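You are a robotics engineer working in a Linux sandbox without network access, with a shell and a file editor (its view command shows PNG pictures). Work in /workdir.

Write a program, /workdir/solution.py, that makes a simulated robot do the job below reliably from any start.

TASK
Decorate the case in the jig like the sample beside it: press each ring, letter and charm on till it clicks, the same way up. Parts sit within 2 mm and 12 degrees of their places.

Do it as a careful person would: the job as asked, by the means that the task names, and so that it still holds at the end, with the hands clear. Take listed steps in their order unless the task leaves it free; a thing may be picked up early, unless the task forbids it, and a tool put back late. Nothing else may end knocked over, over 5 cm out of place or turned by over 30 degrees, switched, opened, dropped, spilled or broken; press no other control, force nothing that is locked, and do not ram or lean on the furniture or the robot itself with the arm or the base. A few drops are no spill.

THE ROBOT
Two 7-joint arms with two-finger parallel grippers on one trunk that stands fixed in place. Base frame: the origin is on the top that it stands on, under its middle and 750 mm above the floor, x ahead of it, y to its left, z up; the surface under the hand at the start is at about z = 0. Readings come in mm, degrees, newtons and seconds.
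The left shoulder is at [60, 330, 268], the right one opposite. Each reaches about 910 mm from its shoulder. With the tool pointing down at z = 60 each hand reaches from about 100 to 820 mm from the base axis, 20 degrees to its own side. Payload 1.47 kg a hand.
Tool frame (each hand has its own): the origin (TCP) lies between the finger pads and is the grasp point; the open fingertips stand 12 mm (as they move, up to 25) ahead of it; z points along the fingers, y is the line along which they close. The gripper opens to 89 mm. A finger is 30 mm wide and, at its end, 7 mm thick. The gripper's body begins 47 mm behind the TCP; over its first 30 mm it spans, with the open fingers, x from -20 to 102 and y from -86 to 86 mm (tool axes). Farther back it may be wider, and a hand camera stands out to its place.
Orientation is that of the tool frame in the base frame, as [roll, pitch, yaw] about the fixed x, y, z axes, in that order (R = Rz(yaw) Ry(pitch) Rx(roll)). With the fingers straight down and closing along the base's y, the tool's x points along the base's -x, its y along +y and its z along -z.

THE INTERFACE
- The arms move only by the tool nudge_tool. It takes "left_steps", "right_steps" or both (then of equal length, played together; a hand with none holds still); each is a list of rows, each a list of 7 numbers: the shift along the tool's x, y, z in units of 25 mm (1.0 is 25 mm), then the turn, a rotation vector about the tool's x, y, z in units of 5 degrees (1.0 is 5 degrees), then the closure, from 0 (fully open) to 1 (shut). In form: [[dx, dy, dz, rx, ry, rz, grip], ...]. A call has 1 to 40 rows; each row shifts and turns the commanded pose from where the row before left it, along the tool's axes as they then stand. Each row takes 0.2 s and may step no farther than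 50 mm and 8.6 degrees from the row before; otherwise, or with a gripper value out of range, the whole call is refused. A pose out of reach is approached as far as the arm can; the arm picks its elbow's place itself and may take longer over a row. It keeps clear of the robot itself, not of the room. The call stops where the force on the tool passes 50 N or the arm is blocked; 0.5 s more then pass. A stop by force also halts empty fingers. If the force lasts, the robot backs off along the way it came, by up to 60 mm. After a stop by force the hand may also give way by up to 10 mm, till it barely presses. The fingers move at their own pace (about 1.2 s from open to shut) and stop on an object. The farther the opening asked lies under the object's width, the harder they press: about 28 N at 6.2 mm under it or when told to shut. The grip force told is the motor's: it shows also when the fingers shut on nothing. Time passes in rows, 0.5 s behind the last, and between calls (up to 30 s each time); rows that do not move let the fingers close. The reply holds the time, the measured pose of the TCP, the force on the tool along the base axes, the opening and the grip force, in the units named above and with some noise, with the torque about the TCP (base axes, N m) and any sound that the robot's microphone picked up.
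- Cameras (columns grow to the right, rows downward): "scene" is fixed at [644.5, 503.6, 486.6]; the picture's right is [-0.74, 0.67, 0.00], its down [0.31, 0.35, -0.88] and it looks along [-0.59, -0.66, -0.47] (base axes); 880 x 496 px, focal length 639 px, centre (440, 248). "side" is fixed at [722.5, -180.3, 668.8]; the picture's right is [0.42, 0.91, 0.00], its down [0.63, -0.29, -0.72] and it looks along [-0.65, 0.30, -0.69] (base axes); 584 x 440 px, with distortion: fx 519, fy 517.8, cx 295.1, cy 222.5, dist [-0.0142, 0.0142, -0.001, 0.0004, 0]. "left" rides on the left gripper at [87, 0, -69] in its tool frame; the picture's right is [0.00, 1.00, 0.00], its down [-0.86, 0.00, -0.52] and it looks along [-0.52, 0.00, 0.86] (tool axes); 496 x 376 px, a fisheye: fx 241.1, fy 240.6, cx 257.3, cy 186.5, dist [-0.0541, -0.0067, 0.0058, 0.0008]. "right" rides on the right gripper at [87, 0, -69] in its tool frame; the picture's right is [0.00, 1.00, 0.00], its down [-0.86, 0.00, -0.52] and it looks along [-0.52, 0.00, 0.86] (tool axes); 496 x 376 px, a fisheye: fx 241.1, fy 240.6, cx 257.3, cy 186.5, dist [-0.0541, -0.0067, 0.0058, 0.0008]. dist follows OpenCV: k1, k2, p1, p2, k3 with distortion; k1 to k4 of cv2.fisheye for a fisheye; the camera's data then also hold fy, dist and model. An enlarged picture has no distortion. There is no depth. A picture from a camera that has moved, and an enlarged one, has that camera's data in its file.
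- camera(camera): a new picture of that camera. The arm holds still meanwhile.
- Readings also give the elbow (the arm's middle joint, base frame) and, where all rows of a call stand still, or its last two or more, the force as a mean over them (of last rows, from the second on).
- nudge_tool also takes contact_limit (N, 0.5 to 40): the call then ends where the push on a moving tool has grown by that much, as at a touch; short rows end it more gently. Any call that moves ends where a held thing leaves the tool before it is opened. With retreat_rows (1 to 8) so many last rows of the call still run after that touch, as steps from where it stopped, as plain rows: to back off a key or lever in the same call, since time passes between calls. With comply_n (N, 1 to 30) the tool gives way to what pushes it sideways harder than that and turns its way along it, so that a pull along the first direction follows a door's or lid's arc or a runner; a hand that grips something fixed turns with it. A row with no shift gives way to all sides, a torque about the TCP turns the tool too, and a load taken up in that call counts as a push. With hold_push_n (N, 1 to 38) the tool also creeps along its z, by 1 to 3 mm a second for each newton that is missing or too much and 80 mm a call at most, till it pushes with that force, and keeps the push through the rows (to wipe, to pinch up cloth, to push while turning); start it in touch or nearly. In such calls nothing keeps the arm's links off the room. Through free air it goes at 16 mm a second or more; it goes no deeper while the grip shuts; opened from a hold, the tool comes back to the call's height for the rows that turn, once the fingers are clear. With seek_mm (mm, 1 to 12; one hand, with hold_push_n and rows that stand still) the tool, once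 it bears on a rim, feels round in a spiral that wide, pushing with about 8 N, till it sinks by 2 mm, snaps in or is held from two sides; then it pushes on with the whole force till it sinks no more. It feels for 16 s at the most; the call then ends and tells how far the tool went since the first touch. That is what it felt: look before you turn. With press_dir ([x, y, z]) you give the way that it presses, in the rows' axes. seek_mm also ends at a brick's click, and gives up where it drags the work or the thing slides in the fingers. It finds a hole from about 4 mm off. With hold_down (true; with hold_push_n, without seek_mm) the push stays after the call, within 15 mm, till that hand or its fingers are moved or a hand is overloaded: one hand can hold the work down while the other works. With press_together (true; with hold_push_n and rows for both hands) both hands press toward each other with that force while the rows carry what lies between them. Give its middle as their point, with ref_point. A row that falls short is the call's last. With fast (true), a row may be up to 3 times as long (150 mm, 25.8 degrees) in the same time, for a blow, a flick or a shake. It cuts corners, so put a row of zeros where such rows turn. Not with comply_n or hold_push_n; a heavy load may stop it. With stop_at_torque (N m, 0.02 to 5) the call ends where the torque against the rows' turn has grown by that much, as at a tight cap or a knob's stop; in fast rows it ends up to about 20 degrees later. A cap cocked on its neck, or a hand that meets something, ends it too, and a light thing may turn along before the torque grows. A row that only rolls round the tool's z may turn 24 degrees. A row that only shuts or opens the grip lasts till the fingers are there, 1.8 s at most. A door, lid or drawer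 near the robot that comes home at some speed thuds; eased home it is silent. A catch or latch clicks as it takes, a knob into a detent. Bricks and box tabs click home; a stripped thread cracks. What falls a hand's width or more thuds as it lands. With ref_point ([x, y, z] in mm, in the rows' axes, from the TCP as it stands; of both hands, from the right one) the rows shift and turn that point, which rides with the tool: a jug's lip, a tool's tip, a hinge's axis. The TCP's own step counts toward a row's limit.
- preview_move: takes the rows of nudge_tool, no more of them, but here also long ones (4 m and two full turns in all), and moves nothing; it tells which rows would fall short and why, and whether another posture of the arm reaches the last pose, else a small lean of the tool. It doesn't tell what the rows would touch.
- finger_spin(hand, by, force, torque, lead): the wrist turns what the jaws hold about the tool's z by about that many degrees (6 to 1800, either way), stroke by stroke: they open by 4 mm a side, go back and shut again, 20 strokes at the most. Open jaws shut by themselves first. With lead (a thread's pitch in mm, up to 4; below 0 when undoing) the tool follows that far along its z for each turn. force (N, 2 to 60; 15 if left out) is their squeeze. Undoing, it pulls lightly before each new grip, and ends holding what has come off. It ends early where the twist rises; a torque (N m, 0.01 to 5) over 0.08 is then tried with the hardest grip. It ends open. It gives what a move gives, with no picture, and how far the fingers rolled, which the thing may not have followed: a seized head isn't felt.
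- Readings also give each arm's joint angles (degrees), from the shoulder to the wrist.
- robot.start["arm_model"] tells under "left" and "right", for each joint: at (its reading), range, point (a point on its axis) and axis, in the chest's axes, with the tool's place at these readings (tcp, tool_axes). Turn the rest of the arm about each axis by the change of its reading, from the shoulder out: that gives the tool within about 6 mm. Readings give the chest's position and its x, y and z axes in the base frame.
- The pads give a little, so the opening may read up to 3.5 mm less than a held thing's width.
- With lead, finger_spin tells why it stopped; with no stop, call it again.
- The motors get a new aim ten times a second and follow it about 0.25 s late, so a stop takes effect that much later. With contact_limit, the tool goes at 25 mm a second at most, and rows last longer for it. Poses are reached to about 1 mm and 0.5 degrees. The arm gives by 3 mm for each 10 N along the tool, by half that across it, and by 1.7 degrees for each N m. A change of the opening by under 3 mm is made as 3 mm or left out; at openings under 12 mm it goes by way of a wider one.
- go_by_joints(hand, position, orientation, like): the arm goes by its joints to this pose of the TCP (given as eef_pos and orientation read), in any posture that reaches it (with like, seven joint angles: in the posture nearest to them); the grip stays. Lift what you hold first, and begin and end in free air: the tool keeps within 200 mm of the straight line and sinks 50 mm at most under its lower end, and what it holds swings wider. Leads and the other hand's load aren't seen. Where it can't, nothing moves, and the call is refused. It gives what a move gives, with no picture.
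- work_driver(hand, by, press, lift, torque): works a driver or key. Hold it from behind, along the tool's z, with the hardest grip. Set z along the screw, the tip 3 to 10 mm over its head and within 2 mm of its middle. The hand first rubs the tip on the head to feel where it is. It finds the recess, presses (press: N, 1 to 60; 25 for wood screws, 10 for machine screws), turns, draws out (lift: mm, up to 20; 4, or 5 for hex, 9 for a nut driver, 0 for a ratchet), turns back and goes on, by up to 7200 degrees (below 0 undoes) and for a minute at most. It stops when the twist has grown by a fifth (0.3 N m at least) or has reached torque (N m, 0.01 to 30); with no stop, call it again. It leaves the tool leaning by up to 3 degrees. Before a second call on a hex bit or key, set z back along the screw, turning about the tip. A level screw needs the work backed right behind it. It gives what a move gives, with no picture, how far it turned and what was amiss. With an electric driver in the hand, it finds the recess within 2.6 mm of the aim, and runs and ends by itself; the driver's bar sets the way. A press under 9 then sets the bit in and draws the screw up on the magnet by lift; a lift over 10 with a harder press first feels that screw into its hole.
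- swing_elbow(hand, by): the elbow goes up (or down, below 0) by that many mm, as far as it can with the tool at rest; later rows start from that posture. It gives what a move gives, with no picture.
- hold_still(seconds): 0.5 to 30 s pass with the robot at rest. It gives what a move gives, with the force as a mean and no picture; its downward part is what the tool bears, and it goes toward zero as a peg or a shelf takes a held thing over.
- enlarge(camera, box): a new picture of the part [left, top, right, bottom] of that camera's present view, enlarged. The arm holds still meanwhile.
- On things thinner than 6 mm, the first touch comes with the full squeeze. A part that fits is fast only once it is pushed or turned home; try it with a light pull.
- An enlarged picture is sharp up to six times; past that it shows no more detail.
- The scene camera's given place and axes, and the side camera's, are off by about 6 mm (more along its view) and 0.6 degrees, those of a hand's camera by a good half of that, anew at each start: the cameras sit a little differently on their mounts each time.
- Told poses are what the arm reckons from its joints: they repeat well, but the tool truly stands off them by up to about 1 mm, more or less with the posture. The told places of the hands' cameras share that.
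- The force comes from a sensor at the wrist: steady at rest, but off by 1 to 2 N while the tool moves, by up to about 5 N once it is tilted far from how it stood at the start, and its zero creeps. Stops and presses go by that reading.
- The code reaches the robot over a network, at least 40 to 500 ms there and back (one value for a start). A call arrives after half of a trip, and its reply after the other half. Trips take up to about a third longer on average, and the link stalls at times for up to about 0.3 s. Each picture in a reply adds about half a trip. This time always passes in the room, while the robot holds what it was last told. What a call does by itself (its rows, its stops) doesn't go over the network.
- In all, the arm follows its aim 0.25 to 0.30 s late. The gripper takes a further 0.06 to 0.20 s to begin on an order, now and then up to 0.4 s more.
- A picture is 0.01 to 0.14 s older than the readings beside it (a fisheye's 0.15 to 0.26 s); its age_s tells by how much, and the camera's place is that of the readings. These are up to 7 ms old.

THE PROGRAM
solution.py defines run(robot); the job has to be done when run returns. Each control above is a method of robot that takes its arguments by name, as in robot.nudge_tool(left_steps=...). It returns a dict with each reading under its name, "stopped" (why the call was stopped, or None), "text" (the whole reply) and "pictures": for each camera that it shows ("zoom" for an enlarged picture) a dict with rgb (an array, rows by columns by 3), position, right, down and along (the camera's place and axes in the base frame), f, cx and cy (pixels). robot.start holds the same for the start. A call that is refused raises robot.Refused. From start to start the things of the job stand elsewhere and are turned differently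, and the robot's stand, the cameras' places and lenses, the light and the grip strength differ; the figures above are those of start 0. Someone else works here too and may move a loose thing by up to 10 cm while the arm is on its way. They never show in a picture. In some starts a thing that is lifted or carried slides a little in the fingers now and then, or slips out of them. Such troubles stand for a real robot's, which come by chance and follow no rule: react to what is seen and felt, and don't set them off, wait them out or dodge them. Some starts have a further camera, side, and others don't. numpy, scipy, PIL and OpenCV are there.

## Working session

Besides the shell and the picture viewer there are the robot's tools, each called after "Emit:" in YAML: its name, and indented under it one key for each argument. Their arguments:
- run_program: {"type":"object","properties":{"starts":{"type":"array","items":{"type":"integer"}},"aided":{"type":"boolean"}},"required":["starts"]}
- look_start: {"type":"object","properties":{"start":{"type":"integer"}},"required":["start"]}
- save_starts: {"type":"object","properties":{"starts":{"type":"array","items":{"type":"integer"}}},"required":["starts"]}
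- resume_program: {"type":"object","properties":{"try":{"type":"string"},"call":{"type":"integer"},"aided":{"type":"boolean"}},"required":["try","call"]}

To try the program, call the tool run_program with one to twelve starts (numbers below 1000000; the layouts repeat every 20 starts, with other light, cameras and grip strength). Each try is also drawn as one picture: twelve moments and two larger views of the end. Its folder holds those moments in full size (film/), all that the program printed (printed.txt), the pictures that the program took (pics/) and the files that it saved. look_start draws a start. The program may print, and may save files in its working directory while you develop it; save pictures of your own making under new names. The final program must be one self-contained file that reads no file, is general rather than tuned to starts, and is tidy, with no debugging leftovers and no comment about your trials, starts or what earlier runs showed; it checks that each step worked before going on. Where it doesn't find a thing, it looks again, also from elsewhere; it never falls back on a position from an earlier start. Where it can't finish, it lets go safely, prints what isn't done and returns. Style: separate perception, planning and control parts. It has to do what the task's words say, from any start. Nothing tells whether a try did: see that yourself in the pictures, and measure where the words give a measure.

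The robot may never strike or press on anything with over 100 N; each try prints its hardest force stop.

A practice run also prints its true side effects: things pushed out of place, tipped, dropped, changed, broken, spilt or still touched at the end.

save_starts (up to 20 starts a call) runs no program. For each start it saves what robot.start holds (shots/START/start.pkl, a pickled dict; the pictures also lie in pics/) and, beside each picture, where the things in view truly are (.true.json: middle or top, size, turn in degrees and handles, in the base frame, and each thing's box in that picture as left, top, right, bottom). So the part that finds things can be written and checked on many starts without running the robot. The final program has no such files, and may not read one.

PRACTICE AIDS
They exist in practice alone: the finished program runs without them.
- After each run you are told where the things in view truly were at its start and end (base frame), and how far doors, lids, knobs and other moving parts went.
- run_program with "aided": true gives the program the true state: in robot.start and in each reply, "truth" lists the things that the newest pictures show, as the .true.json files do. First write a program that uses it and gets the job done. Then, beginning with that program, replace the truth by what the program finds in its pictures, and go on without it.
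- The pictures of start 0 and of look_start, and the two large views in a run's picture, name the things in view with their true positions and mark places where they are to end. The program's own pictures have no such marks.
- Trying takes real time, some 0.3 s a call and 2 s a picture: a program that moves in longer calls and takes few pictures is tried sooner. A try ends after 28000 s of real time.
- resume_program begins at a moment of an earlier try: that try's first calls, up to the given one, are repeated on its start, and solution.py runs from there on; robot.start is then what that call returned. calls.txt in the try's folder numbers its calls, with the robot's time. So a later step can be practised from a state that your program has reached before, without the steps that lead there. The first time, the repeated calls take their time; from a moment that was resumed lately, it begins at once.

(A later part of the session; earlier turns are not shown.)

```bash
cd /workdir && cat src/h_plan.py src/m_arm.py
```

```text
# ---------------------------------------------------------------- planning

TIP_LIFT = 1.8                  # fingertips above a held part's foot
RELEASE_GAP = 2.0               # each finger's way off a part that is let go
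AMPLE_ROOM = 4.0                # more room around the fingers than this is no better


@dataclass(eq=False)
class Place:
    """A stud of the jig's case, in the case's axes, and the sample's part that belongs on it."""
    stud: Shape
    spot: np.ndarray
    model: Part
    yaw: float
    done: bool = False
    attempts: int = 0

    @property
    def seated(self):
        """The pose of its part once that is on, in the case's axes."""
        return Pose.level(at_height(self.spot, self.model.shape.height), self.yaw)

    @property
    def tip(self):
        """The pose of its stud's top, in the case's axes."""
        return Pose.level(at_height(self.spot, self.stud.height), 0)

    def __str__(self):
        return f"the {self.model.shape.name} at ({self.spot[0]:.0f}, {self.spot[1]:.0f}) mm from the case's middle"


@dataclass
class Grip:
    """How the fingers lie on a part: they close along `direction`, set aside by `offset` along their width."""
    shape: Shape
    direction: float
    offset: float

    @cached_property
    def span(self):
        extent = self.shape.corners @ turn(self.direction)[:2, 0]
        return extent.min(), extent.max()

    @property
    def width(self):
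        return self.span[1] - self.span[0]

    @property
    def frame(self):
        """Midway between the fingertips, with x along their closing, in the part's axes."""
        middle = turn(self.direction) @ [sum(self.span) / 2, self.offset, TIP_LIFT - self.shape.height]
        return Pose.level(middle, self.direction)

    def tool(self, part_pose, side):
        """The tool's pose for this grip, with the camera on one side (90) or the other (-90)."""
        return part_pose @ self.frame @ Pose(TIP_REACH * UP, turn(side) @ TOOL_DOWN)

    def room(self, part_pose, obstacles, gap):
        """How far the fingers, open by `gap` each, stay from the obstacle points that stand as high as their tips."""
        local = (part_pose @ self.frame).inverse().apply(np.reshape(obstacles, (-1, 3)))
        local = np.abs(local[local[:, 2] > -1.0])
        depth = (FINGER_THICKNESS + gap) / 2
        beyond = np.column_stack([np.abs(local[:, 0] - self.width / 2 - depth) - depth, local[:, 1] - FINGER_WIDTH / 2])
        distances = np.linalg.norm(np.maximum(beyond, 0), axis=1) + np.minimum(beyond.max(axis=1), 0)
        return min(distances.min(initial=np.inf), AMPLE_ROOM)


def rim(shape, pose):
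    return pose.apply(np.pad(shape.outline[::2], ((0, 0), (0, 1))))


def neighbourhood(place, places, filled):
    """The rims of the parts and bare studs around a place."""
    return [rim(other.model.shape, other.seated) if other in filled else rim(other.stud, other.tip)
            for other in places if other is not place]


def roomy_side(place, places, filled, grip, length):
    """A shift of this length along the fingers' closing, to the side where they have more room."""
    obstacles = neighbourhood(place, places, filled)
    shift = (place.seated @ grip.frame).R[:, 0] * length
    return max((shift, -shift), key=lambda shift: grip.room(place.seated.shifted(shift), obstacles, 0))


def rated_grips(place, places, filled):
    """All grips on a place's part with their worth, which is mostly the room that the places around leave them."""
    shape, obstacles = place.model.shape, neighbourhood(place, places, filled)
    grips = [Grip(shape, direction, offset) for direction in shape.grips for offset in (0, -3.5, 3.5, -7, 7)]
    return [(grip.room(place.seated, obstacles, RELEASE_GAP) - 0.05 * abs(grip.offset), grip) for grip in grips]


def assembly_order(places):
    """The open places in an order that leaves the fingers most room: that of taking the parts off, reversed."""
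    present, order = list(places), []
    while any(not place.done for place in present):
        last = max((place for place in present if not place.done),
                   key=lambda place: max(worth for worth, _ in rated_grips(place, places, present)))
        present.remove(last)
        order.insert(0, last)
    return order


def same_way_up(part, model, yaw):
    """The part with its axes named like the model's; where its symmetry leaves a choice, nearest to `yaw`."""
    period = part.shape.period
    if not period:
        return part.turned(yaw - part.pose.yaw)
    if part.shape is not LETTER:
        return part.turned(period * round(wrap(yaw - part.pose.yaw) / period))
    options = [part.turned(angle) for angle in (0, 90, 180, 270)]
    best = max(option.likeness(model) for option in options)
    return min((option for option in options if option.likeness(model) > best - 0.06),
               key=lambda option: abs(wrap(option.pose.yaw - yaw)))


def suits(part, model):
    return part.shape is model.shape and (part.shape is not LETTER or part.likeness(model) > 0.87)


def fit_rigid(source, target):
    """The level pose that best carries points onto others."""
    a, b = source[:, :2] - source[:, :2].mean(axis=0), target[:, :2] - target[:, :2].mean(axis=0)
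    yaw = np.degrees(np.arctan2(np.sum(a[:, 0] * b[:, 1] - a[:, 1] * b[:, 0]), np.sum(a * b)))
    return Pose.level(target.mean(axis=0) - turn(yaw) @ source.mean(axis=0), yaw)


def lay_pattern(spots, points, rough):
    """The pose that lays the stud pattern onto the points seen on the sample, either way round, or None."""
    options = []
    for flip in (0, 180):
        pose = rough @ Pose.level(np.zeros(3), flip)
        options.append(pair_up(pose.apply(spots), points, 15, 4.5)[1])
    worse, pairs = sorted(options, key=len)
    if len(pairs) < max(0.6 * len(spots), len(worse) + 2):
        return None
    return fit_rigid(spots[[i for i, _ in pairs]], points[[j for _, j in pairs]])


# ---------------------------------------------------------------- control: the arms

class Setback(Exception):
    """A step didn't work out as planned."""


def tool_down(point, yaw):
    return Pose(np.array(point, float), turn(yaw) @ TOOL_DOWN)


def tool_yaw(pose):
    return wrap(pose.yaw + 180)


class Arm:
    """One arm with its gripper and camera. `aim` is the commanded pose, from which rows are counted."""

    def __init__(self, robot, hand):
        self.robot, self.hand = robot, hand
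        self.reading = robot.start
        model = robot.start["arm_model"][hand]
        self.shoulder = np.array(model["point"][0], float)
        self.wrist_sense = np.sign(model["axis"][6][2])
        self.lens = View(robot.start["pictures"][hand])
        self.lens_in_tool = self.tool.inverse() @ self.lens.told
        self.mount = IDENTITY
        self.aim = self.tool
        self.clicked = False
        self.closure = 1 - self.opening / MAX_OPENING
        self.rest = tool_down(at_height(self.shoulder + [250, 120 * np.sign(self.shoulder[1]), 0], 300), 180)

    @property
    def tool(self):
        angles = self.reading[self.hand + "_orientation"]
        return Pose(np.array(self.reading[self.hand + "_eef_pos"], float),
                    Rotation.from_euler("xyz", angles, degrees=True).as_matrix())

    @property
    def opening(self):
        return self.reading[self.hand + "_grip_width"]

    @property
    def holding(self):
        return self.closure == 1 and self.opening > 3

    def wrist_angle(self, pose):
        """About how far the last joint is from the middle of its range at this pose."""
        return wrap(pose.yaw - heading(pose.p - self.shoulder))

    def strain(self, pose):
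        """How awkward a pose is; up to 1 is within easy reach."""
        return max(abs(distance(pose.p, self.shoulder) - 430) / 250, abs(self.wrist_angle(pose)) / 150)

    def rows(self, goals, step, twist=8.0):
        """Rows along straight lines through the goals, turning the way round that the wrist allows."""
        rows, before = [], self.aim
        wrist = self.wrist_sense * self.reading[self.hand + "_joint angles"][6]
        for start, goal in zip([self.aim, *goals], goals):
            wrist -= wrap(heading(goal.p - self.shoulder) - heading(start.p - self.shoulder))
            spin = wrap(goal.yaw - start.yaw)
            if abs(spin) > 20 or distance(start.p, goal.p) > 60:
                spin = wrap(wrist + spin) - wrist
            wrist += spin
            lean = Rotation.from_matrix((turn(spin) @ start.R).T @ goal.R).as_rotvec()
            turning = abs(spin) + np.degrees(np.linalg.norm(lean))
            count = int(np.ceil(max(np.linalg.norm(goal.p - start.p) / step, turning / twist)))
            for share in np.linspace(0, 1, count + 1)[1:]:
                pose = Pose(start.p + share * (goal.p - start.p),
                            turn(share * spin) @ start.R @ Rotation.from_rotvec(share * lean).as_matrix())
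                change, before = before.inverse() @ pose, pose
                spin_row = Rotation.from_matrix(change.R).as_rotvec(degrees=True)
                rows.append([*(change.p / 25).tolist(), *(spin_row / 5).tolist(), self.closure])
        return rows

    def still(self, count):
        return [[0.0] * 6 + [self.closure]] * count

    def send(self, rows, **options):
        """Play rows, listening for a click; gives the reason if they were stopped."""
        for first in range(0, len(rows), 40):
            self.reading = self.robot.nudge_tool(**{self.hand + "_steps": rows[first:first + 40]}, **options)
            self.clicked |= bool(re.search(r"heard.*(snap|click)", self.reading["text"]))
            if self.reading["stopped"]:
                return self.reading["stopped"]
        return None

    def way(self, *goals):
        """Waypoints through the goals that go up first and down last."""
        waypoints = []
        for start, goal in zip([self.aim, *goals], goals):
            if abs(start.p[2] - goal.p[2]) > 10 and distance(start.p, goal.p) > 15:
                low, high = sorted([start, goal], key=lambda pose: pose.p[2])
                waypoints.append(Pose(at_height(low.p, high.p[2]), low.R))
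            waypoints.append(goal)
        return waypoints

    def reaches(self, *goals):
        rows = self.rows(self.way(*goals), 150, 30)
        try:
            return not rows or "every row is in reach" in self.robot.preview_move(**{self.hand + "_steps": rows})["text"]
        except self.robot.Refused:
            return False

    def move(self, goal, step=40.0):
        """Go through free air."""
        stopped = self.send(self.rows(self.way(goal), step) + self.still(2))
        if not stopped and np.linalg.norm(self.tool.p - goal.p) > 1.5:
            stopped = self.send(self.still(3))
        miss = goal.inverse() @ self.tool
        miss_turn = Rotation.from_matrix(miss.R).as_rotvec(degrees=True)
        if stopped or np.linalg.norm(miss.p) > 4 or np.linalg.norm(miss_turn) > 3:
            self.aim = self.tool
            raise Setback(f"the {self.hand} arm didn't arrive ({stopped or 'out of reach'})")
        self.aim = goal @ IDENTITY.moved(0.3 * np.concatenate([miss.p, miss_turn]))

    def feel(self, goal, limit, step=3.0):
        """Go slowly toward a pose, until the push on the tool has grown by `limit`; tells whether it did."""
        start, line = self.aim.p, goal.p - self.aim.p
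        if np.linalg.norm(line) < 0.1:
            return False
        stopped = self.send(self.rows([goal], step) + self.still(1), contact_limit=limit)
        self.aim = goal
        if stopped:
            self.aim = Pose(start + line * np.dot(self.tool.p - start, line) / np.dot(line, line), goal.R)
        return bool(stopped)

    def rise(self, height, step=8.0):
        """Go straight up, if the TCP is lower than `height`."""
        if self.aim.p[2] < height - 1:
            self.move(Pose(at_height(self.aim.p, height), self.aim.R), step)

    def open_to(self, opening, now=True):
        """Set the fingers' opening, at once or with the next move."""
        self.closure = float(np.clip(1 - opening / MAX_OPENING, 0, 1))
        if now:
            self.send(self.still(1))

    def park(self):
        if np.linalg.norm(self.aim.p - self.rest.p) > 10:
            self.move(self.rest)

    def look_around(self):
        return View(self.robot.camera(camera=self.hand)["pictures"][self.hand], self.mount)

    def look(self, point, radius):
        """An enlarged picture of what lies within `radius` of a point."""
        self.lens.camera = self.tool @ self.lens_in_tool @ self.mount
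        half = max(self.lens.focal[0] * np.arctan(radius / np.linalg.norm(point - self.lens.camera.p)), 41)
        size = np.array(self.lens.rgb.shape[1::-1])
        middle = np.clip(self.lens.project(point), half, size - half)
        box = np.clip(np.concatenate([middle - half, middle + half]), 0, np.tile(size, 2))
        reply = self.robot.enlarge(camera=self.hand, box=[int(round(v)) for v in box])
        return View(reply["pictures"]["zoom"], self.mount)


class Crew:
    """Both arms, of which one at a time works over the table."""

    def __init__(self, robot):
        self.arms = [Arm(robot, hand) for hand in HANDS]
        self.busy = self.arms[0]

    def call(self, arm):
        for other in self.arms:
            if other is not arm:
                other.park()
        self.busy = arm
        return arm

    def nearest(self, *points):
        """The arms, that with the easier reach to all these points first."""
        return sorted(self.arms, key=lambda arm: max(abs(distance(point, arm.shoulder) - 430) for point in points))
```

```bash
cd /workdir && cat src/n_scout.py src/p_job.py
```

```text
# ---------------------------------------------------------------- control: looking

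CASE_TOP_GUESS = 25.0           # until the fingers have felt it
LOOK_HEIGHT = 95.0              # TCP over the jig's case for a look straight down, clear of what stands around
SURVEY_HEIGHT = 165.0
HOVER = 20.0                    # fingertips over the case's top while carrying
TRAVEL_OPENING = 28.0
SEARCH_AREAS = [*product((-75, 45), (-105, 105, 0, -220, 220)), *product((-195, 165), (-105, 105, 0, -220, 220))]
SEARCH_AREAS.sort(key=lambda area: (max(map(abs, area)) > 110, area[1] == 0))


def vantage(point, height, yaw, back=0.0, aside=0.0):
    """The tool's pose that puts the camera over a point, set back from it and aside by so much."""
    return tool_down(at_height(point, height) + turn(yaw) @ [CAMERA_AHEAD - back, aside, 0], yaw)


class Scout:
    """Moves the hands' cameras about, and keeps what they have found."""

    def __init__(self, robot, crew):
        self.robot, self.crew = robot, crew
        self.jig = self.sample = None
        self.studs = []             # (shape, point in the axes of the jig's case)
        self.loose = []             # the parts that lie ready
        self.unsearched = []        # the areas in which more of them may lie
        self.case_top = {}          # for each calibrated arm, the height at which it feels the jig's case

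    @property
    def level(self):
        return self.jig.pose.p[2]

    def watch(self, arm, point, height, yaw=None, back=0.0, aside=0.0):
        """Put the camera over a point: at this yaw if the arm can, else at the easiest one."""
        poses = [vantage(point, height, (yaw or 0) + extra, back, aside) for extra in (0, 90, 180, 270)]
        wanted = poses[:1] if yaw is not None and arm.strain(poses[0]) < 1 else []
        for pose in wanted + sorted(poses[len(wanted):], key=arm.strain):
            if arm.reaches(pose):
                return arm.move(pose)
        raise Setback(f"the {arm.hand} arm can't look at ({point[0]:.0f}, {point[1]:.0f})")

    def overviews(self):
        """The cases in wide pictures, taken from one place after the other."""
        for point in ([270, -120], [270, 120], [430, -250], [430, 250], [220, -380], [220, 380], [560, 0]):
            arm = self.crew.call(self.crew.nearest(point)[0])
            try:
                self.watch(arm, point, 300)
            except Setback:
                continue
            yield find_cases(arm.look_around(), at_height([400, 0], CASE_TOP_GUESS), (400, 700))

    def find_jig_and_sample(self):
        at_start = (find_cases(View(self.robot.start["pictures"][hand]), at_height([400, 0], CASE_TOP_GUESS), (400, 700))
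                    for hand in HANDS)
        for cases in chain(at_start, self.overviews()):
            for jig, sample in permutations(cases, 2):
                if jig.bare > 0.9 and sample.bare < 0.82 and distance(jig.pose.p, sample.pose.p) < 400:
                    self.jig, self.sample = jig, sample
                    return
        raise Setback("the jig and the sample weren't found")

    def calibrate(self, arm):
        """Correct the camera's mount from pictures of the studs all round, and its height by a touch."""
        self.crew.call(arm).open_to(0, now=False)
        middle, views = self.jig.pose.p, []
        yaws = sorted((self.jig.pose.yaw + extra for extra in (0, 90, 180, 270)),
                      key=lambda yaw: arm.wrist_angle(tool_down(middle, yaw)))
        for count, yaw in enumerate(yaws):
            stations = [(150, 45, 35 * (-1) ** count, 80), (LOOK_HEIGHT, 5, 0, 55), (65, 80, 0, 55)]
            for height, back, aside, radius in stations[::(-1) ** count]:
                pose = vantage(middle, self.level + height, yaw, back, aside)
                if arm.strain(pose) < 1.1 and arm.reaches(pose):
                    arm.move(pose)
                    views.append(arm.look(middle, radius))
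        fit = adjust_mount(views, self.jig) if len(views) >= 5 else None
        if fit is None or fit[2] > 0.5 or len(fit[1]) < 6:
            raise Setback(f"the {arm.hand} camera's pictures of the studs don't agree")
        mount, studs, _ = fit
        points = np.array([point for _, point in studs])
        seen_top = points[0, 2] - STUD.height
        felt_top = self.feel_case(arm, studs, seen_top)
        arm.mount = mount.shifted(views[0].told.R.T @ UP * (felt_top - seen_top))
        self.case_top[arm] = felt_top
        if not self.studs:
            self.jig.pose = Pose(at_height(middle, felt_top), self.jig.pose.R)
            self.studs = [(shape, at_height(self.jig.pose.inverse().apply(point), 0)) for shape, point in studs]

    def feel_case(self, arm, studs, seen_top):
        """The height of the case's top, by a light touch of the shut fingers where it is farthest from the studs."""
        spots = self.jig.pose.apply([[x, y, 0] for x in range(-55, 56, 2) for y in range(-16, 17, 2)])
        spot = max(spots, key=lambda spot: min(distance(spot, point) - 1.5 * shape.radius for shape, point in studs))
        above = min((tool_down(at_height(spot, seen_top + TIP_REACH + 25), self.jig.pose.yaw + extra)
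                     for extra in (0, 90, 180, 270)), key=arm.strain)
        arm.move(above)
        if not arm.feel(above.shifted(-45 * UP), TOUCH, 2.0):
            raise Setback(f"the {arm.hand} fingers didn't meet the case")
        felt = arm.tool.p[2] - TIP_REACH
        arm.open_to(TRAVEL_OPENING, now=False)
        arm.rise(felt + TIP_REACH + HOVER)
        return felt

    def surveyor(self, point):
        return self.crew.call(next(arm for arm in self.crew.nearest(point) if arm in self.case_top))

    def inspect(self, arm, middle, points):
        """Identify the parts near these points from close pictures, from further places as long as one isn't plain."""
        views, parts = [[] for _ in points], [None] * len(points)
        for count, (back, aside) in enumerate(((30, -45), (30, 45), (110, 0), (70, -110))):
            unsure = [i for i, part in enumerate(parts) if not (part and part.legible) and (part or count < 3)]
            if not unsure:
                break
            self.watch(arm, middle, self.level + SURVEY_HEIGHT, tool_yaw(arm.aim), back, aside)
            for i in unsure:
                views[i].append(arm.look(points[i], 28))
                if count:
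                    parts[i] = fit_part(views[i][-2:] if not parts[i] else views[i], points[i], 9) or parts[i]
        return parts

    def read_sample(self):
        """The places on the jig's case that get a part, each with the sample's part for it."""
        arm = self.surveyor(self.sample.pose.p)
        spots = np.array([spot for _, spot in self.studs])
        top = self.sample.pose.shifted(LETTER.height * UP)
        for back, aside in ((50, 0), (70, 60), (70, -60)):
            self.watch(arm, top.p, self.level + SURVEY_HEIGHT + 30, None, back, aside)
            points = spot_parts(arm.look(top.p, 100), top, CASE_SIZE / 2 + 10)
            pattern = lay_pattern(spots, np.reshape(points, (-1, 3)), top) if points else None
            if pattern:
                break
        else:
            raise Setback("the sample's parts don't match the studs of the case")
        parts = self.inspect(arm, top.p, pattern.apply(spots))
        found = [i for i, part in enumerate(parts) if part]
        self.sample.pose = fit_rigid(spots[found], np.array([parts[i].pose.p for i in found]))
        return [Place(*self.studs[i], parts[i], parts[i].pose.yaw - self.sample.pose.yaw) for i in found]

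    def plan_search(self, near=None):
        """List the areas of the table to search: from `near` outward, or else those beside the jig first."""
        areas = [self.jig.pose @ Pose.level([x, y, 0], 0) for x, y in SEARCH_AREAS]
        if near is not None:
            areas.append(Pose(at_height(near, self.level), self.jig.pose.R))
            areas.sort(key=lambda area: distance(area.p, near))
        self.unsearched = areas

    def search_on(self, places):
        """Add the loose parts that lie in the next area to those known."""
        def is_new(point):
            known = [part.pose for part in self.loose] + [self.jig.pose @ p.seated for p in places if p.done]
            return not self.sample.holds(point) and all(distance(point, pose.p) > 9 for pose in known)

        area = self.unsearched.pop(0)
        arm = self.surveyor(area.p)
        with suppress(Setback):
            self.watch(arm, area.p, self.level + SURVEY_HEIGHT + 20, None, 40)
            spotted = spot_parts(arm.look(area.p, 95), area, (76, 72))
            for part in self.inspect(arm, area.p, list(filter(is_new, spotted))):
                if part and is_new(part.pose.p):
                    self.loose.append(part)

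    def part_for(self, place, places):
        """Hand out the nearest loose part that suits a place; search on while there is none."""
        seat = self.jig.pose @ place.seated
        while True:
            options = {part: same_way_up(part, place.model, seat.yaw) for part in self.loose}
            fitting = [part for part in self.loose if suits(options[part], place.model)]
            if fitting:
                part = min(fitting, key=lambda part: distance(part.pose.p, seat.p))
                self.loose.remove(part)
                return options[part]
            if not self.unsearched:
                self.loose = []
                raise Setback("no loose part for it was found")
            self.search_on(places)

    def sight_stud(self, arm, place, places, yaw):
        """Look straight down at a place, and bring the case's pose up to date by its stud."""
        for _ in range(2):
            self.jig.pose = Pose(at_height(self.jig.pose.p, self.case_top[arm]), self.jig.pose.R)
            bare = [other for other in places if not other.done]
            expected = self.jig.pose.apply([other.spot + STUD.height * UP for other in bare])
            target = expected[bare.index(place)]
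            self.watch(arm, target, self.level + LOOK_HEIGHT, yaw)
            points = np.reshape([s.pose.p for s in find_studs(arm.look(target, 40), self.jig)], (-1, 3))
            pairs = dict(pair_up(expected, points, 7, 1.5)[1]) if len(points) else {}
            if bare.index(place) in pairs:
                self.jig.pose = self.jig.pose.shifted(points[pairs[bare.index(place)]] - target)
                return
            self.find_jig_again(arm)
            yaw += 180
        raise Setback("its stud isn't to be seen")

    def find_jig_again(self, arm):
        self.watch(arm, self.jig.pose.p, self.level + SURVEY_HEIGHT + 60, None, 70)
        cases = find_cases(arm.look(self.jig.pose.p, 200), self.jig.pose.p, (200, 200))
        for case in sorted(cases, key=lambda case: distance(case.pose.p, self.jig.pose.p))[:1]:
            self.jig.pose = Pose.level(case.pose.p, self.jig.pose.yaw + wrap(case.pose.yaw - self.jig.pose.yaw, 180))

    def sight_part(self, arm, part, hover):
        """Measure a part anew, from straight above and then from the pose in which the fingers wait over it."""
        self.watch(arm, part.pose.p, self.level + LOOK_HEIGHT, tool_yaw(hover))
        views = [arm.look(part.pose.p, 22)]
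        arm.move(hover)
        views.append(arm.look(part.pose.p, 22))
        return fit_part(views, part.pose.p, 5, [part.shape])

    def sight_held(self, arm, shape, held):
        view = arm.look(arm.tool.apply(held.p), 24)
        return fit_held(view, shape, arm.tool, held)


# ---------------------------------------------------------------- control: fitting the parts

PRESS_FORCES = (16, 24, 32, 40)
MOUTH_DROP = 0.65               # a part whose hole has found the stud rests at least this much lower
ASIDE = 2.7                     # this far off the stud's middle, a part is sure to rest on the stud's top
SEARCH = np.pad(np.vstack([[0, 0], polygon(1.4, 6), polygon([2.8, 2.4], 12)]), ((0, 0), (0, 1)))
MAX_ATTEMPTS = 4


@dataclass
class Hold:
    """A part between the fingers."""
    arm: Arm
    grip: Grip
    pose: Pose                  # in the tool's axes
    origin: Pose                # where it was taken from
    seen_off: np.ndarray        # how far from `pose` the camera showed it when it was taken

    def tool(self, target):
        """The tool's pose that puts the part at `target`."""
        return target @ self.pose.inverse()


class Job:
    """Takes the parts to their places, one by one."""

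    def __init__(self, robot):
        self.crew = Crew(robot)
        self.scout = Scout(robot, self.crew)
        self.places = []
        self.hold = None

    def prepare(self):
        for arm in self.crew.arms:
            arm.open_to(TRAVEL_OPENING, now=False)
        self.scout.find_jig_and_sample()
        for arm in self.crew.nearest(self.scout.jig.pose.p):
            try:
                self.scout.calibrate(arm)
            except Setback as trouble:
                print("Working without an arm:", trouble)
        if not self.scout.case_top:
            raise Setback("neither arm could measure the jig")
        self.places = self.scout.read_sample()

    def decorate(self):
        self.scout.plan_search()
        while waiting := [place for place in assembly_order(self.places) if place.attempts < MAX_ATTEMPTS]:
            place = waiting[0]
            place.attempts += 1
            try:
                self.transfer(place, self.scout.part_for(place, self.places))
            except Setback as trouble:
                print(f"Setback with {place}: {trouble}")
                self.scout.plan_search(self.recover())
                self.scout.search_on(self.places)

    def recover(self):
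        """Empty the hands and take them clear of the table; gives the point over which the trouble came."""
        arm = self.crew.busy
        point = arm.tool.p
        arm.aim = tool_down(point, tool_yaw(arm.tool))
        if self.hold and arm.holding:
            arm.rise(self.over(arm.aim).p[2])
            goal = self.hold.tool(self.hold.origin)
            arm.move(self.over(goal), 25)
            arm.feel(goal.shifted(-5 * UP), TOUCH)
            arm.open_to(arm.opening + 2 * RELEASE_GAP)
            point = goal.p
        self.hold = None
        arm.rise(self.over(arm.aim).p[2])
        arm.open_to(TRAVEL_OPENING, now=False)
        return point

    def choose(self, place, part):
        """The arm, grip and camera side that leave most room and strain least, among those in reach."""
        seat = self.scout.jig.pose @ place.seated
        options = []
        for worth, grip in rated_grips(place, self.places, [other for other in self.places if other.done]):
            for arm, side in product(self.scout.case_top, (90, -90)):
                strain = max(arm.strain(grip.tool(pose, side)) for pose in (part.pose, seat))
                options.append((min(worth, 2.5) + 0.3 * worth - strain ** 2 - 3 * (strain > 1), arm, grip, side))
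        tried = []
        for _, arm, grip, side in sorted(options, key=lambda option: -option[0]):
            if (arm, grip.direction, side) not in tried:
                tried.append((arm, grip.direction, side))
                pick, put = grip.tool(part.pose, side), grip.tool(seat, side)
                if self.crew.call(arm).reaches(self.over(pick), pick, self.over(pick), self.over(put), put):
                    return arm, grip, side
        raise Setback("no arm reaches both it and its place")

    def over(self, pose):
        return Pose(at_height(pose.p, self.scout.level + TIP_REACH + HOVER), pose.R)

    def transfer(self, place, part):
        arm, grip, side = self.choose(place, part)
        yaw = tool_yaw(grip.tool(self.scout.jig.pose @ place.seated, side))
        covers_stud = distance(part.pose.p, self.scout.jig.pose.apply(place.spot)) < part.shape.radius + 8
        if not covers_stud:
            self.scout.sight_stud(arm, place, self.places, yaw)
        self.pick(arm, place, part, grip, side)
        if covers_stud:
            self.scout.sight_stud(arm, place, self.places, yaw)
        self.find_mouth(place)
        self.press_home(place)

    def pick(self, arm, place, part, grip, side):
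        arm.open_to(grip.width + 9, now=False)
        seen = self.scout.sight_part(arm, part, self.over(grip.tool(part.pose, side)))
        if seen is None:
            raise Setback("the part is no longer where it was")
        part = same_way_up(seen, place.model, part.pose.yaw)
        grasp = grip.tool(part.pose, side)
        if arm.feel(grasp.shifted(9 * UP), TOUCH) or arm.feel(grasp, TOUCH):
            raise Setback("the fingers met something")
        held = grasp.inverse() @ part.pose
        held = held.shifted(((arm.tool.inverse() @ part.pose).p - held.p) * [1, 0, 1])
        arm.open_to(0)
        if abs(arm.opening - grip.width) > 2:
            arm.open_to(grip.width + 9)
            raise Setback("the fingers missed the part")
        self.hold = Hold(arm, grip, held, part.pose, self.scout.sight_held(arm, part.shape, held))
        arm.rise(self.over(grasp).p[2])

    def touch_down(self, goal, lift):
        """Take the held part to `lift` over the tool's pose `goal` and lower it; gives how far over that it rests."""
        arm = self.hold.arm
        above = goal.shifted(lift * UP)
        blocked = any(arm.feel(pose, TOUCH) for pose in (Pose(at_height(arm.aim.p, above.p[2]), goal.R), above))
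        touched = blocked or arm.feel(goal.shifted(-4 * UP), TOUCH, 1.5)
        if not arm.holding:
            raise Setback("the part slipped out of the fingers")
        return arm.tool.p[2] - goal.p[2] if touched else -np.inf

    def find_mouth(self, place):
        """Carry the held part to its place, and feel about until it sinks onto the stud."""
        hold, arm = self.hold, self.hold.arm
        seat = self.scout.jig.pose @ place.seated
        goal = hold.tool(seat)
        filled = [other for other in self.places if other.done]
        aside = self.scout.jig.pose.R @ roomy_side(place, self.places, filled, hold.grip, ASIDE)
        arm.move(self.over(goal.shifted(aside)), 25)
        if not arm.holding:
            raise Setback("the part slipped out of the fingers")
        slide = (self.scout.sight_held(arm, hold.grip.shape, hold.pose) - hold.seen_off)[0]
        slide *= abs(slide) > 1.2
        first = goal.shifted(aside - slide / 2 * goal.R[:, 0])
        arm.clicked = False
        top = self.touch_down(first, place.stud.height + 4 + abs(slide))
        if not -2.5 < top - place.stud.height < 2.5 + abs(slide):
            raise Setback("the part didn't come to rest on the stud")
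        if slide:
            hold.pose = hold.pose.shifted([slide - (top - place.stud.height), 0, 0])
        for offset in SEARCH:
            rest = self.touch_down(hold.tool(seat).shifted(offset), top + 3)
            if arm.clicked or MOUTH_DROP < top - rest < place.stud.height + 0.5:
                return
            if MOUTH_DROP < rest - top < place.stud.height - 0.8 and self.touch_down(first, rest + 3) < rest - MOUTH_DROP:
                return
        raise Setback("the part's hole didn't find the stud")

    def press(self, arm, forces):
        """Press straight down, harder and harder, until it clicks or the tool has sunk too far."""
        floor = arm.tool.p[2] - 1.6
        for force in forces:
            if arm.clicked or arm.tool.p[2] < floor:
                break
            arm.feel(arm.aim.shifted(-25 * UP), force, 1.5)

    def press_home(self, place):
        """Press the part on while it is held and, if that isn't enough, with the shut fingertips."""
        arm = self.hold.arm
        self.press(arm, PRESS_FORCES)
        self.hold = None
        place.done = arm.clicked
        arm.open_to(arm.opening + 2 * RELEASE_GAP)
        arm.rise(self.over(arm.aim).p[2])
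        if not arm.clicked:
            seat = self.scout.jig.pose @ place.seated
            tips = tool_down(seat.p + TIP_REACH * UP, tool_yaw(arm.aim))
            arm.open_to(0)
            if not arm.feel(tips.shifted(7 * UP), TOUCH) and arm.feel(tips.shifted(-2 * UP), TOUCH, 1.5):
                self.press(arm, PRESS_FORCES[1:])
            place.done = arm.clicked
            arm.rise(self.over(arm.aim).p[2])
            arm.open_to(TRAVEL_OPENING, now=False)
        if not place.done:
            raise Setback("the part didn't click")


def run(robot):
    job = Job(robot)
    job.prepare()
    job.decorate()
    for arm in job.crew.arms:
        arm.park()
```

```bash
cd /workdir && cat dev/debug.py dev/lib.py dev/reach2.py dev/kin.py; cat dev/t9.py
```

```text
# ---- dev only
import pickle, time as _time
np.set_printoptions(precision=2, suppress=True, linewidth=200)
_views=[]; _last={}; _log=open('log.txt','w')
def _p(*a): print(*a,file=_log,flush=True)
def _both(*a): print(*a)
def _rv(R): return Rotation.from_matrix(R).as_rotvec(degrees=True)
def _st(arm):
    r=arm.reading; h=arm.hand
    return f"t{r['time']:.0f} F {r[h+'_contact_force']} w {arm.opening} {'CLICK' if arm.clicked else ''}"
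def _truth(arm,point,within=25):
    t=_last.get('truth') or []
    if isinstance(t,dict): t=t.get('things',[])
    return [(x['name'],x['centre'],x.get('yaw'),x.get('tilt')) for x in t if 'centre' in x and distance(x['centre'],point)<within and 'case' not in x['name']]
_look=Arm.look
def look(self,point,radius):
    v=_look(self,point,radius)
    _views.append(dict(hand=self.hand,point=np.array(point),t=self.reading['time'],truth=_last.get('truth'),tool=(self.tool.p,self.tool.R),mount=(self.mount.p,self.mount.R),pic=dict(rgb=cv2.imencode('.png',v.rgb)[1],position=v.told.p,right=v.told.R[:,0],down=v.told.R[:,1],along=v.told.R[:,2],f=v.focal[0],cx=v.centre[0]+.5,cy=v.centre[1]+.5)))
    v.index=len(_views)-1
    return v
Arm.look=look
def _wrap(owner,name,show):
    f=owner[name] if isinstance(owner,dict) else getattr(owner,name)
    def g(*a,**k):
        r=f(*a,**k); show(r,*a,**k); return r
    if isinstance(owner,dict): owner[name]=g
    else: setattr(owner,name,g)
def _send(r,arm,rows,**o):
    heard=[l for l in arm.reading['text'].splitlines() if 'heard' in l and 'snap' not in l]
    if heard or (r and 'as much as was asked' not in r): _both('   !',arm.hand,_st(arm),arm.tool.p,r,heard)
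_wrap(Arm,'send',_send)
_wrap(globals(),'adjust_mount',lambda r,views,case: _p('mount',len(views),r and (r[0].p,_rv(r[0].R),len(r[1]),r[1][0][1][2].round(1),round(r[2],2))))
_wrap(Scout,'calibrate',lambda r,s,arm: _p('calibrated',arm.hand,round(s.case_top[arm],2),'t',arm.reading['time']))
_wrap(Scout,'read_sample',lambda r,s: _p('sample',s.sample.pose.p,round(s.sample.pose.yaw,1),'jig',s.jig.pose.p,round(s.jig.pose.yaw,1),''.join(f"\n   {p.model.shape.name:12}{p.spot[:2]} {wrap(p.yaw,p.model.shape.period or 1e-9):.1f} {s.sample.pose.inverse().apply(p.model.pose.p)-p.spot} {np.linalg.norm(p.model.face,axis=2).mean():.0f}" for p in r)))
_wrap(Scout,'inspect',lambda r,s,arm,m,pts: _p('inspect',arm.hand,m.round(),'t',arm.reading['time'],'view',len(_views),[f"{p.shape.name}{p.pose.p.round(1)}" if p else f"None{q.round()}" for p,q in zip(r,pts)] if len(pts)!=len(s.studs) else sum(p is None for p in r)))
_wrap(Scout,'part_for',lambda r,s,place,places: _p(f"== {place} likeness {r.likeness(place.model):.2f} t {s.crew.busy.reading['time']:.0f}"))
_wrap(Scout,'sight_stud',lambda r,s,arm,place,*a: _p('    stud',s.jig.pose.apply(place.spot),'view',len(_views)-1))
_wrap(Scout,'sight_part',lambda r,s,arm,part,h: _p('    part',part.pose.p,r and (r.pose.p-part.pose.p,round(r.pose.yaw,1)),_truth(arm,part.pose.p)))
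_wrap(Scout,'sight_held',lambda r,s,arm,shape,held: _p('    held',held.p,'seen off',r[:2],'at',arm.tool.apply(held.p),_truth(arm,arm.tool.apply(held.p),12),'view',len(_views)-1))
_wrap(Job,'pick',lambda r,j,arm,place,part,grip,side: _p(f"PICK {place} {arm.hand} yaw {tool_yaw(arm.aim):.0f} dir {grip.direction} off {grip.offset} part {j.hold.origin.p} {j.hold.origin.yaw:.1f} view {len(_views)-1}",_st(arm)))
_wrap(Job,'touch_down',lambda r,j,goal,lift: _p(f'    touch {r:.2f} err',(j.hold.arm.tool.p-goal.p)[:2],_st(j.hold.arm)))
_feel=Arm.feel
def feel(self,goal,limit,step=3.0):
    p0=self.tool.p; r=_feel(self,goal,limit,step)
    if limit>TOUCH: _p('    press',limit,self.tool.p-p0,_st(self))
    return r
Arm.feel=feel
_wrap(Job,'recover',lambda r,j: _p('RECOVER',r,_st(j.crew.busy),'view',len(_views)))
class _Proxy:
    def __init__(self,r): self._r=r
    def __getattr__(self,n): return getattr(self._r,n)
    def enlarge(self,**k):
        r=self._r.enlarge(**k); _last['truth']=r.get('truth'); return r
_print=print
def print(*a,**k):
    _print(*a,**k)
    if 'file' not in k: _print('>>',*a,file=_log,flush=True)
_run=run
def run(robot):
    t=_time.process_time()
    try: _run(_Proxy(robot))
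    finally:
        pickle.dump(_views,open('views.pkl','wb')); print('cpu',round(_time.process_time()-t),'views',len(_views)); _log.close()
import glob, pickle, sys, os
ROOT='/workdir'
def load_src(pattern='src/[a-w]_*.py'):
    ns={'__name__':'sol'}
    import types
    m=types.ModuleType('sol'); sys.modules['sol']=m
    for f in sorted(glob.glob(os.path.join(ROOT,pattern))):
        exec(compile(open(f).read(),f,'exec'),m.__dict__)
    return m
def sheet(ims,out,cols,size=None,labels=None):
    import cv2, numpy as np
    if size: ims=[cv2.resize(i,(size,int(size*i.shape[0]/i.shape[1])),interpolation=cv2.INTER_AREA) for i in ims]
    h=max(i.shape[0] for i in ims); w=max(i.shape[1] for i in ims)
    W=np.zeros((h*((len(ims)+cols-1)//cols),w*cols,3),np.uint8)
    for k,i in enumerate(ims):
        y,x=h*(k//cols),w*(k%cols); W[y:y+i.shape[0],x:x+i.shape[1]]=i
        if labels: cv2.putText(W,labels[k],(x+3,y+14),0,0.45,(255,255,0),1)
    cv2.imwrite(out,W[...,::-1])
def overlay(S,sg,zoom=None,size=330,col=(0,255,0)):
    import cv2, numpy as np
    v=sg.view; pts,_=sg.shape.visible_edges(sg.pose.inverse().apply(v.camera.p)); px=v.project(sg.pose.apply(pts))
    c=(px.min(0)+px.max(0))/2; h=(px.max(0)-px.min(0)).max()*0.65; k=size/(2*h)
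    M=np.array([[k,0,size/2-k*c[0]],[0,k,size/2-k*c[1]]])
    im=cv2.warpAffine(v.rgb,M,(size,size),flags=cv2.INTER_CUBIC)
    for p in (px@M[:,:2].T+M[:,2])[::2]: cv2.circle(im,(int(p[0]*16),int(p[1]*16)),12,col,-1,cv2.LINE_AA,4)
    return im
def shape_of(S,name):
    key={'lens':'lens ring','letter':'letter','holder':'ring holder','gem':'gem','star':'star','heart':'heart','flower':'flower'}
    n=[v for k,v in key.items() if k in name][0]
    return [s for s in S.PART_SHAPES if s.name==n][0]
def views(S,run):
    import cv2
    out=[]
    for d in pickle.load(open(f'{ROOT}/runs/{run}/views.pkl','rb')):
        pic=dict(d['pic']); pic['rgb']=cv2.imdecode(pic['rgb'],1)
        v=S.View(pic,S.Pose(*d['mount'])); v.tool=S.Pose(*d['tool']); v.point=d['point']; v.hand=d['hand']; v.truth=d.get('truth'); v.t=d.get('t'); v.mount=S.Pose(*d['mount']); out.append(v)
    return out
def picks(S,run):
    import re, numpy as np
    out=[]
    for l in open(f'{ROOT}/runs/{run}/log.txt'):
        m=re.match(r'PICK the (.*) at .* part \[(.*)\] (\S+) view (\d+)',l)
        if m: out.append(([s for s in S.PART_SHAPES if s.name==m[1]][0],np.array(m[2].split(),float),float(m[3]),int(m[4])))
    return out


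def run(robot):
    crew=Crew(robot); L,arm=crew.arms
    for a in crew.arms: a.open_to(28,now=False)
    def st(tag): print('  ',tag,arm.tool.p,round(tool_yaw(arm.tool)),arm.reading['right_joint angles'],[l for l in arm.reading['text'].splitlines() if ':' not in l[:22] or 'short' in l],file=_log)
    d=np.array([271,-138,0.])-arm.shoulder; d/=np.linalg.norm(d)
    p=at_height(arm.shoulder+300*d,200)
    def goj(g,like):
        arm.reading=robot.go_by_joints(hand='right',position=g.p.tolist(),orientation=Rotation.from_matrix(g.R).as_euler('xyz',degrees=True).tolist(),like=like)
        arm.aim=g; st('goj')
    crew.call(arm)
    arm.move(tool_down(p,heading(d)+180)); st('staged')
    for name,src,dst,yaws in (('heart',(171,-267),(207,-111),(90,-90,180)),('star',(172,-219),(333,-156),(90,162,-126,-90,-18,54))):
        for yaw in yaws:
            goj(tool_down(p,heading(d)),[heading(d)-35,-15,35,130,-165,-60,0])
            seq=[tool_down(p,yaw),vantage(dst,125,yaw),vantage(src,125,yaw),tool_down([*src,75],yaw),tool_down([*src,53],yaw),tool_down([*src,75],yaw),tool_down([*dst,75],yaw),tool_down([*dst,54],yaw)]
            res=[]
            for s in (seq,seq[:2]+seq[3:]):
              for step in (150,60):
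                rows=arm.rows(arm.way(*s),step,30)
                t=robot.preview_move(**{'right_steps':rows})['text']; res.append('ok' if 'every row is in reach' in t else t[28:150])
            print(name,yaw,res)
            use=seq if res[0]=='ok' or res[1]=='ok' else seq[:2]+seq[3:] if 'ok' in res else []
            for g in use:
                if g.p[2]<60: g=g.shifted(12*UP)
                try: arm.move(g); st(name)
                except Setback as e: print('   FAILED',g.p,e); st('FAIL'); break
            try: arm.move(Pose(p,arm.aim.R))
            except Setback as e: print('   back FAILED'); st('FAIL')
    goj(tool_down(p,heading(d)+180),[heading(d)-20,-35,20,135,15,70,0])
    arm.park(); st('parked')
import pickle,numpy as np
from scipy.spatial.transform import Rotation as Ro
from scipy.optimize import least_squares
np.set_printoptions(precision=1,suppress=True,linewidth=200)
def load(s,hand):
    st=pickle.load(open(f'/workdir/shots/{s}/start.pkl','rb')); return st,st['arm_model'][hand]
def fk(st,m,q):
    R=np.eye(3); p=np.zeros(3); pts=[]
    for a,pt,ax,qq in zip(m['at'],m['point'],m['axis'],q):
        pts.append(R@pt+p)
        r=Ro.from_rotvec(np.array(ax)*np.radians(qq-a)).as_matrix()
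        p=p+R@(np.array(pt)-r@pt); R=R@r
    c=np.array(st['chest position']); A=np.array(st['chest axes']).T
    return A@(R@m['tcp']+p)+c, A@R@np.array(m['tool_axes']).T, np.array(pts)@A.T+c
if __name__=='__main__':
    st,m=load(7,'right')
    for k,v in m.items(): print(k,v)
    print(fk(st,m,m['at'])); print(st['right_eef_pos'],st['right_elbow'])
    lo,hi=np.array(m['range']).T
    rng=np.random.default_rng(0)
    for tgt,yaw in (((171,-267,53),-90),((171,-267,53),90),((172,-219,53),-90)):
        Rt=Ro.from_euler('z',yaw,degrees=True).as_matrix()@np.diag([-1,1,-1.])
        sols=[]
        for k in range(60):
            q0=rng.uniform(np.maximum(lo,-180)+1,np.minimum(hi,180)-1)
            f=lambda q:(lambda p,R,_:np.concatenate([p-tgt,100*Ro.from_matrix(R@Rt.T).as_rotvec()]))(*fk(st,m,q))
            r=least_squares(f,q0,bounds=(lo+1,hi-1),max_nfev=60)
            if r.cost<0.1: sols.append((r.x,fk(st,m,r.x)[2][3]))
        print(tgt,yaw,len(sols))
        for q,e in sorted(sols,key=lambda s:s[0][1])[::2]: print('  ',q,'elbow',e)
import sys; sys.path.insert(0,'dev')
from lib import *
import numpy as np, cv2
S=load_src()
ims=[];lab=[]
for run in ('016_start7','016_start14'):
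    V=views(S,run)
    n=0
    for i,v in enumerate(V[:125]):
        if i<24 or not v.truth: continue
        if 25<=i<=57:
            d=v.point
            if abs(d[0]-(267 if '7' in run else 317))<4:
                ims.append(cv2.resize(v.rgb,(230,230),interpolation=cv2.INTER_AREA)); lab.append(f'{run[9:]} {i}')
        elif any('yellow' in t['name'] and S.distance(t['centre'],v.point)<8 for t in v.truth) and n<4:
            n+=1; ims.append(cv2.resize(v.rgb,(230,230),interpolation=cv2.INTER_AREA)); lab.append(f'{run[9:]} {i}')
sheet(ims,'/tmp/t9.png',6,labels=lab)
```

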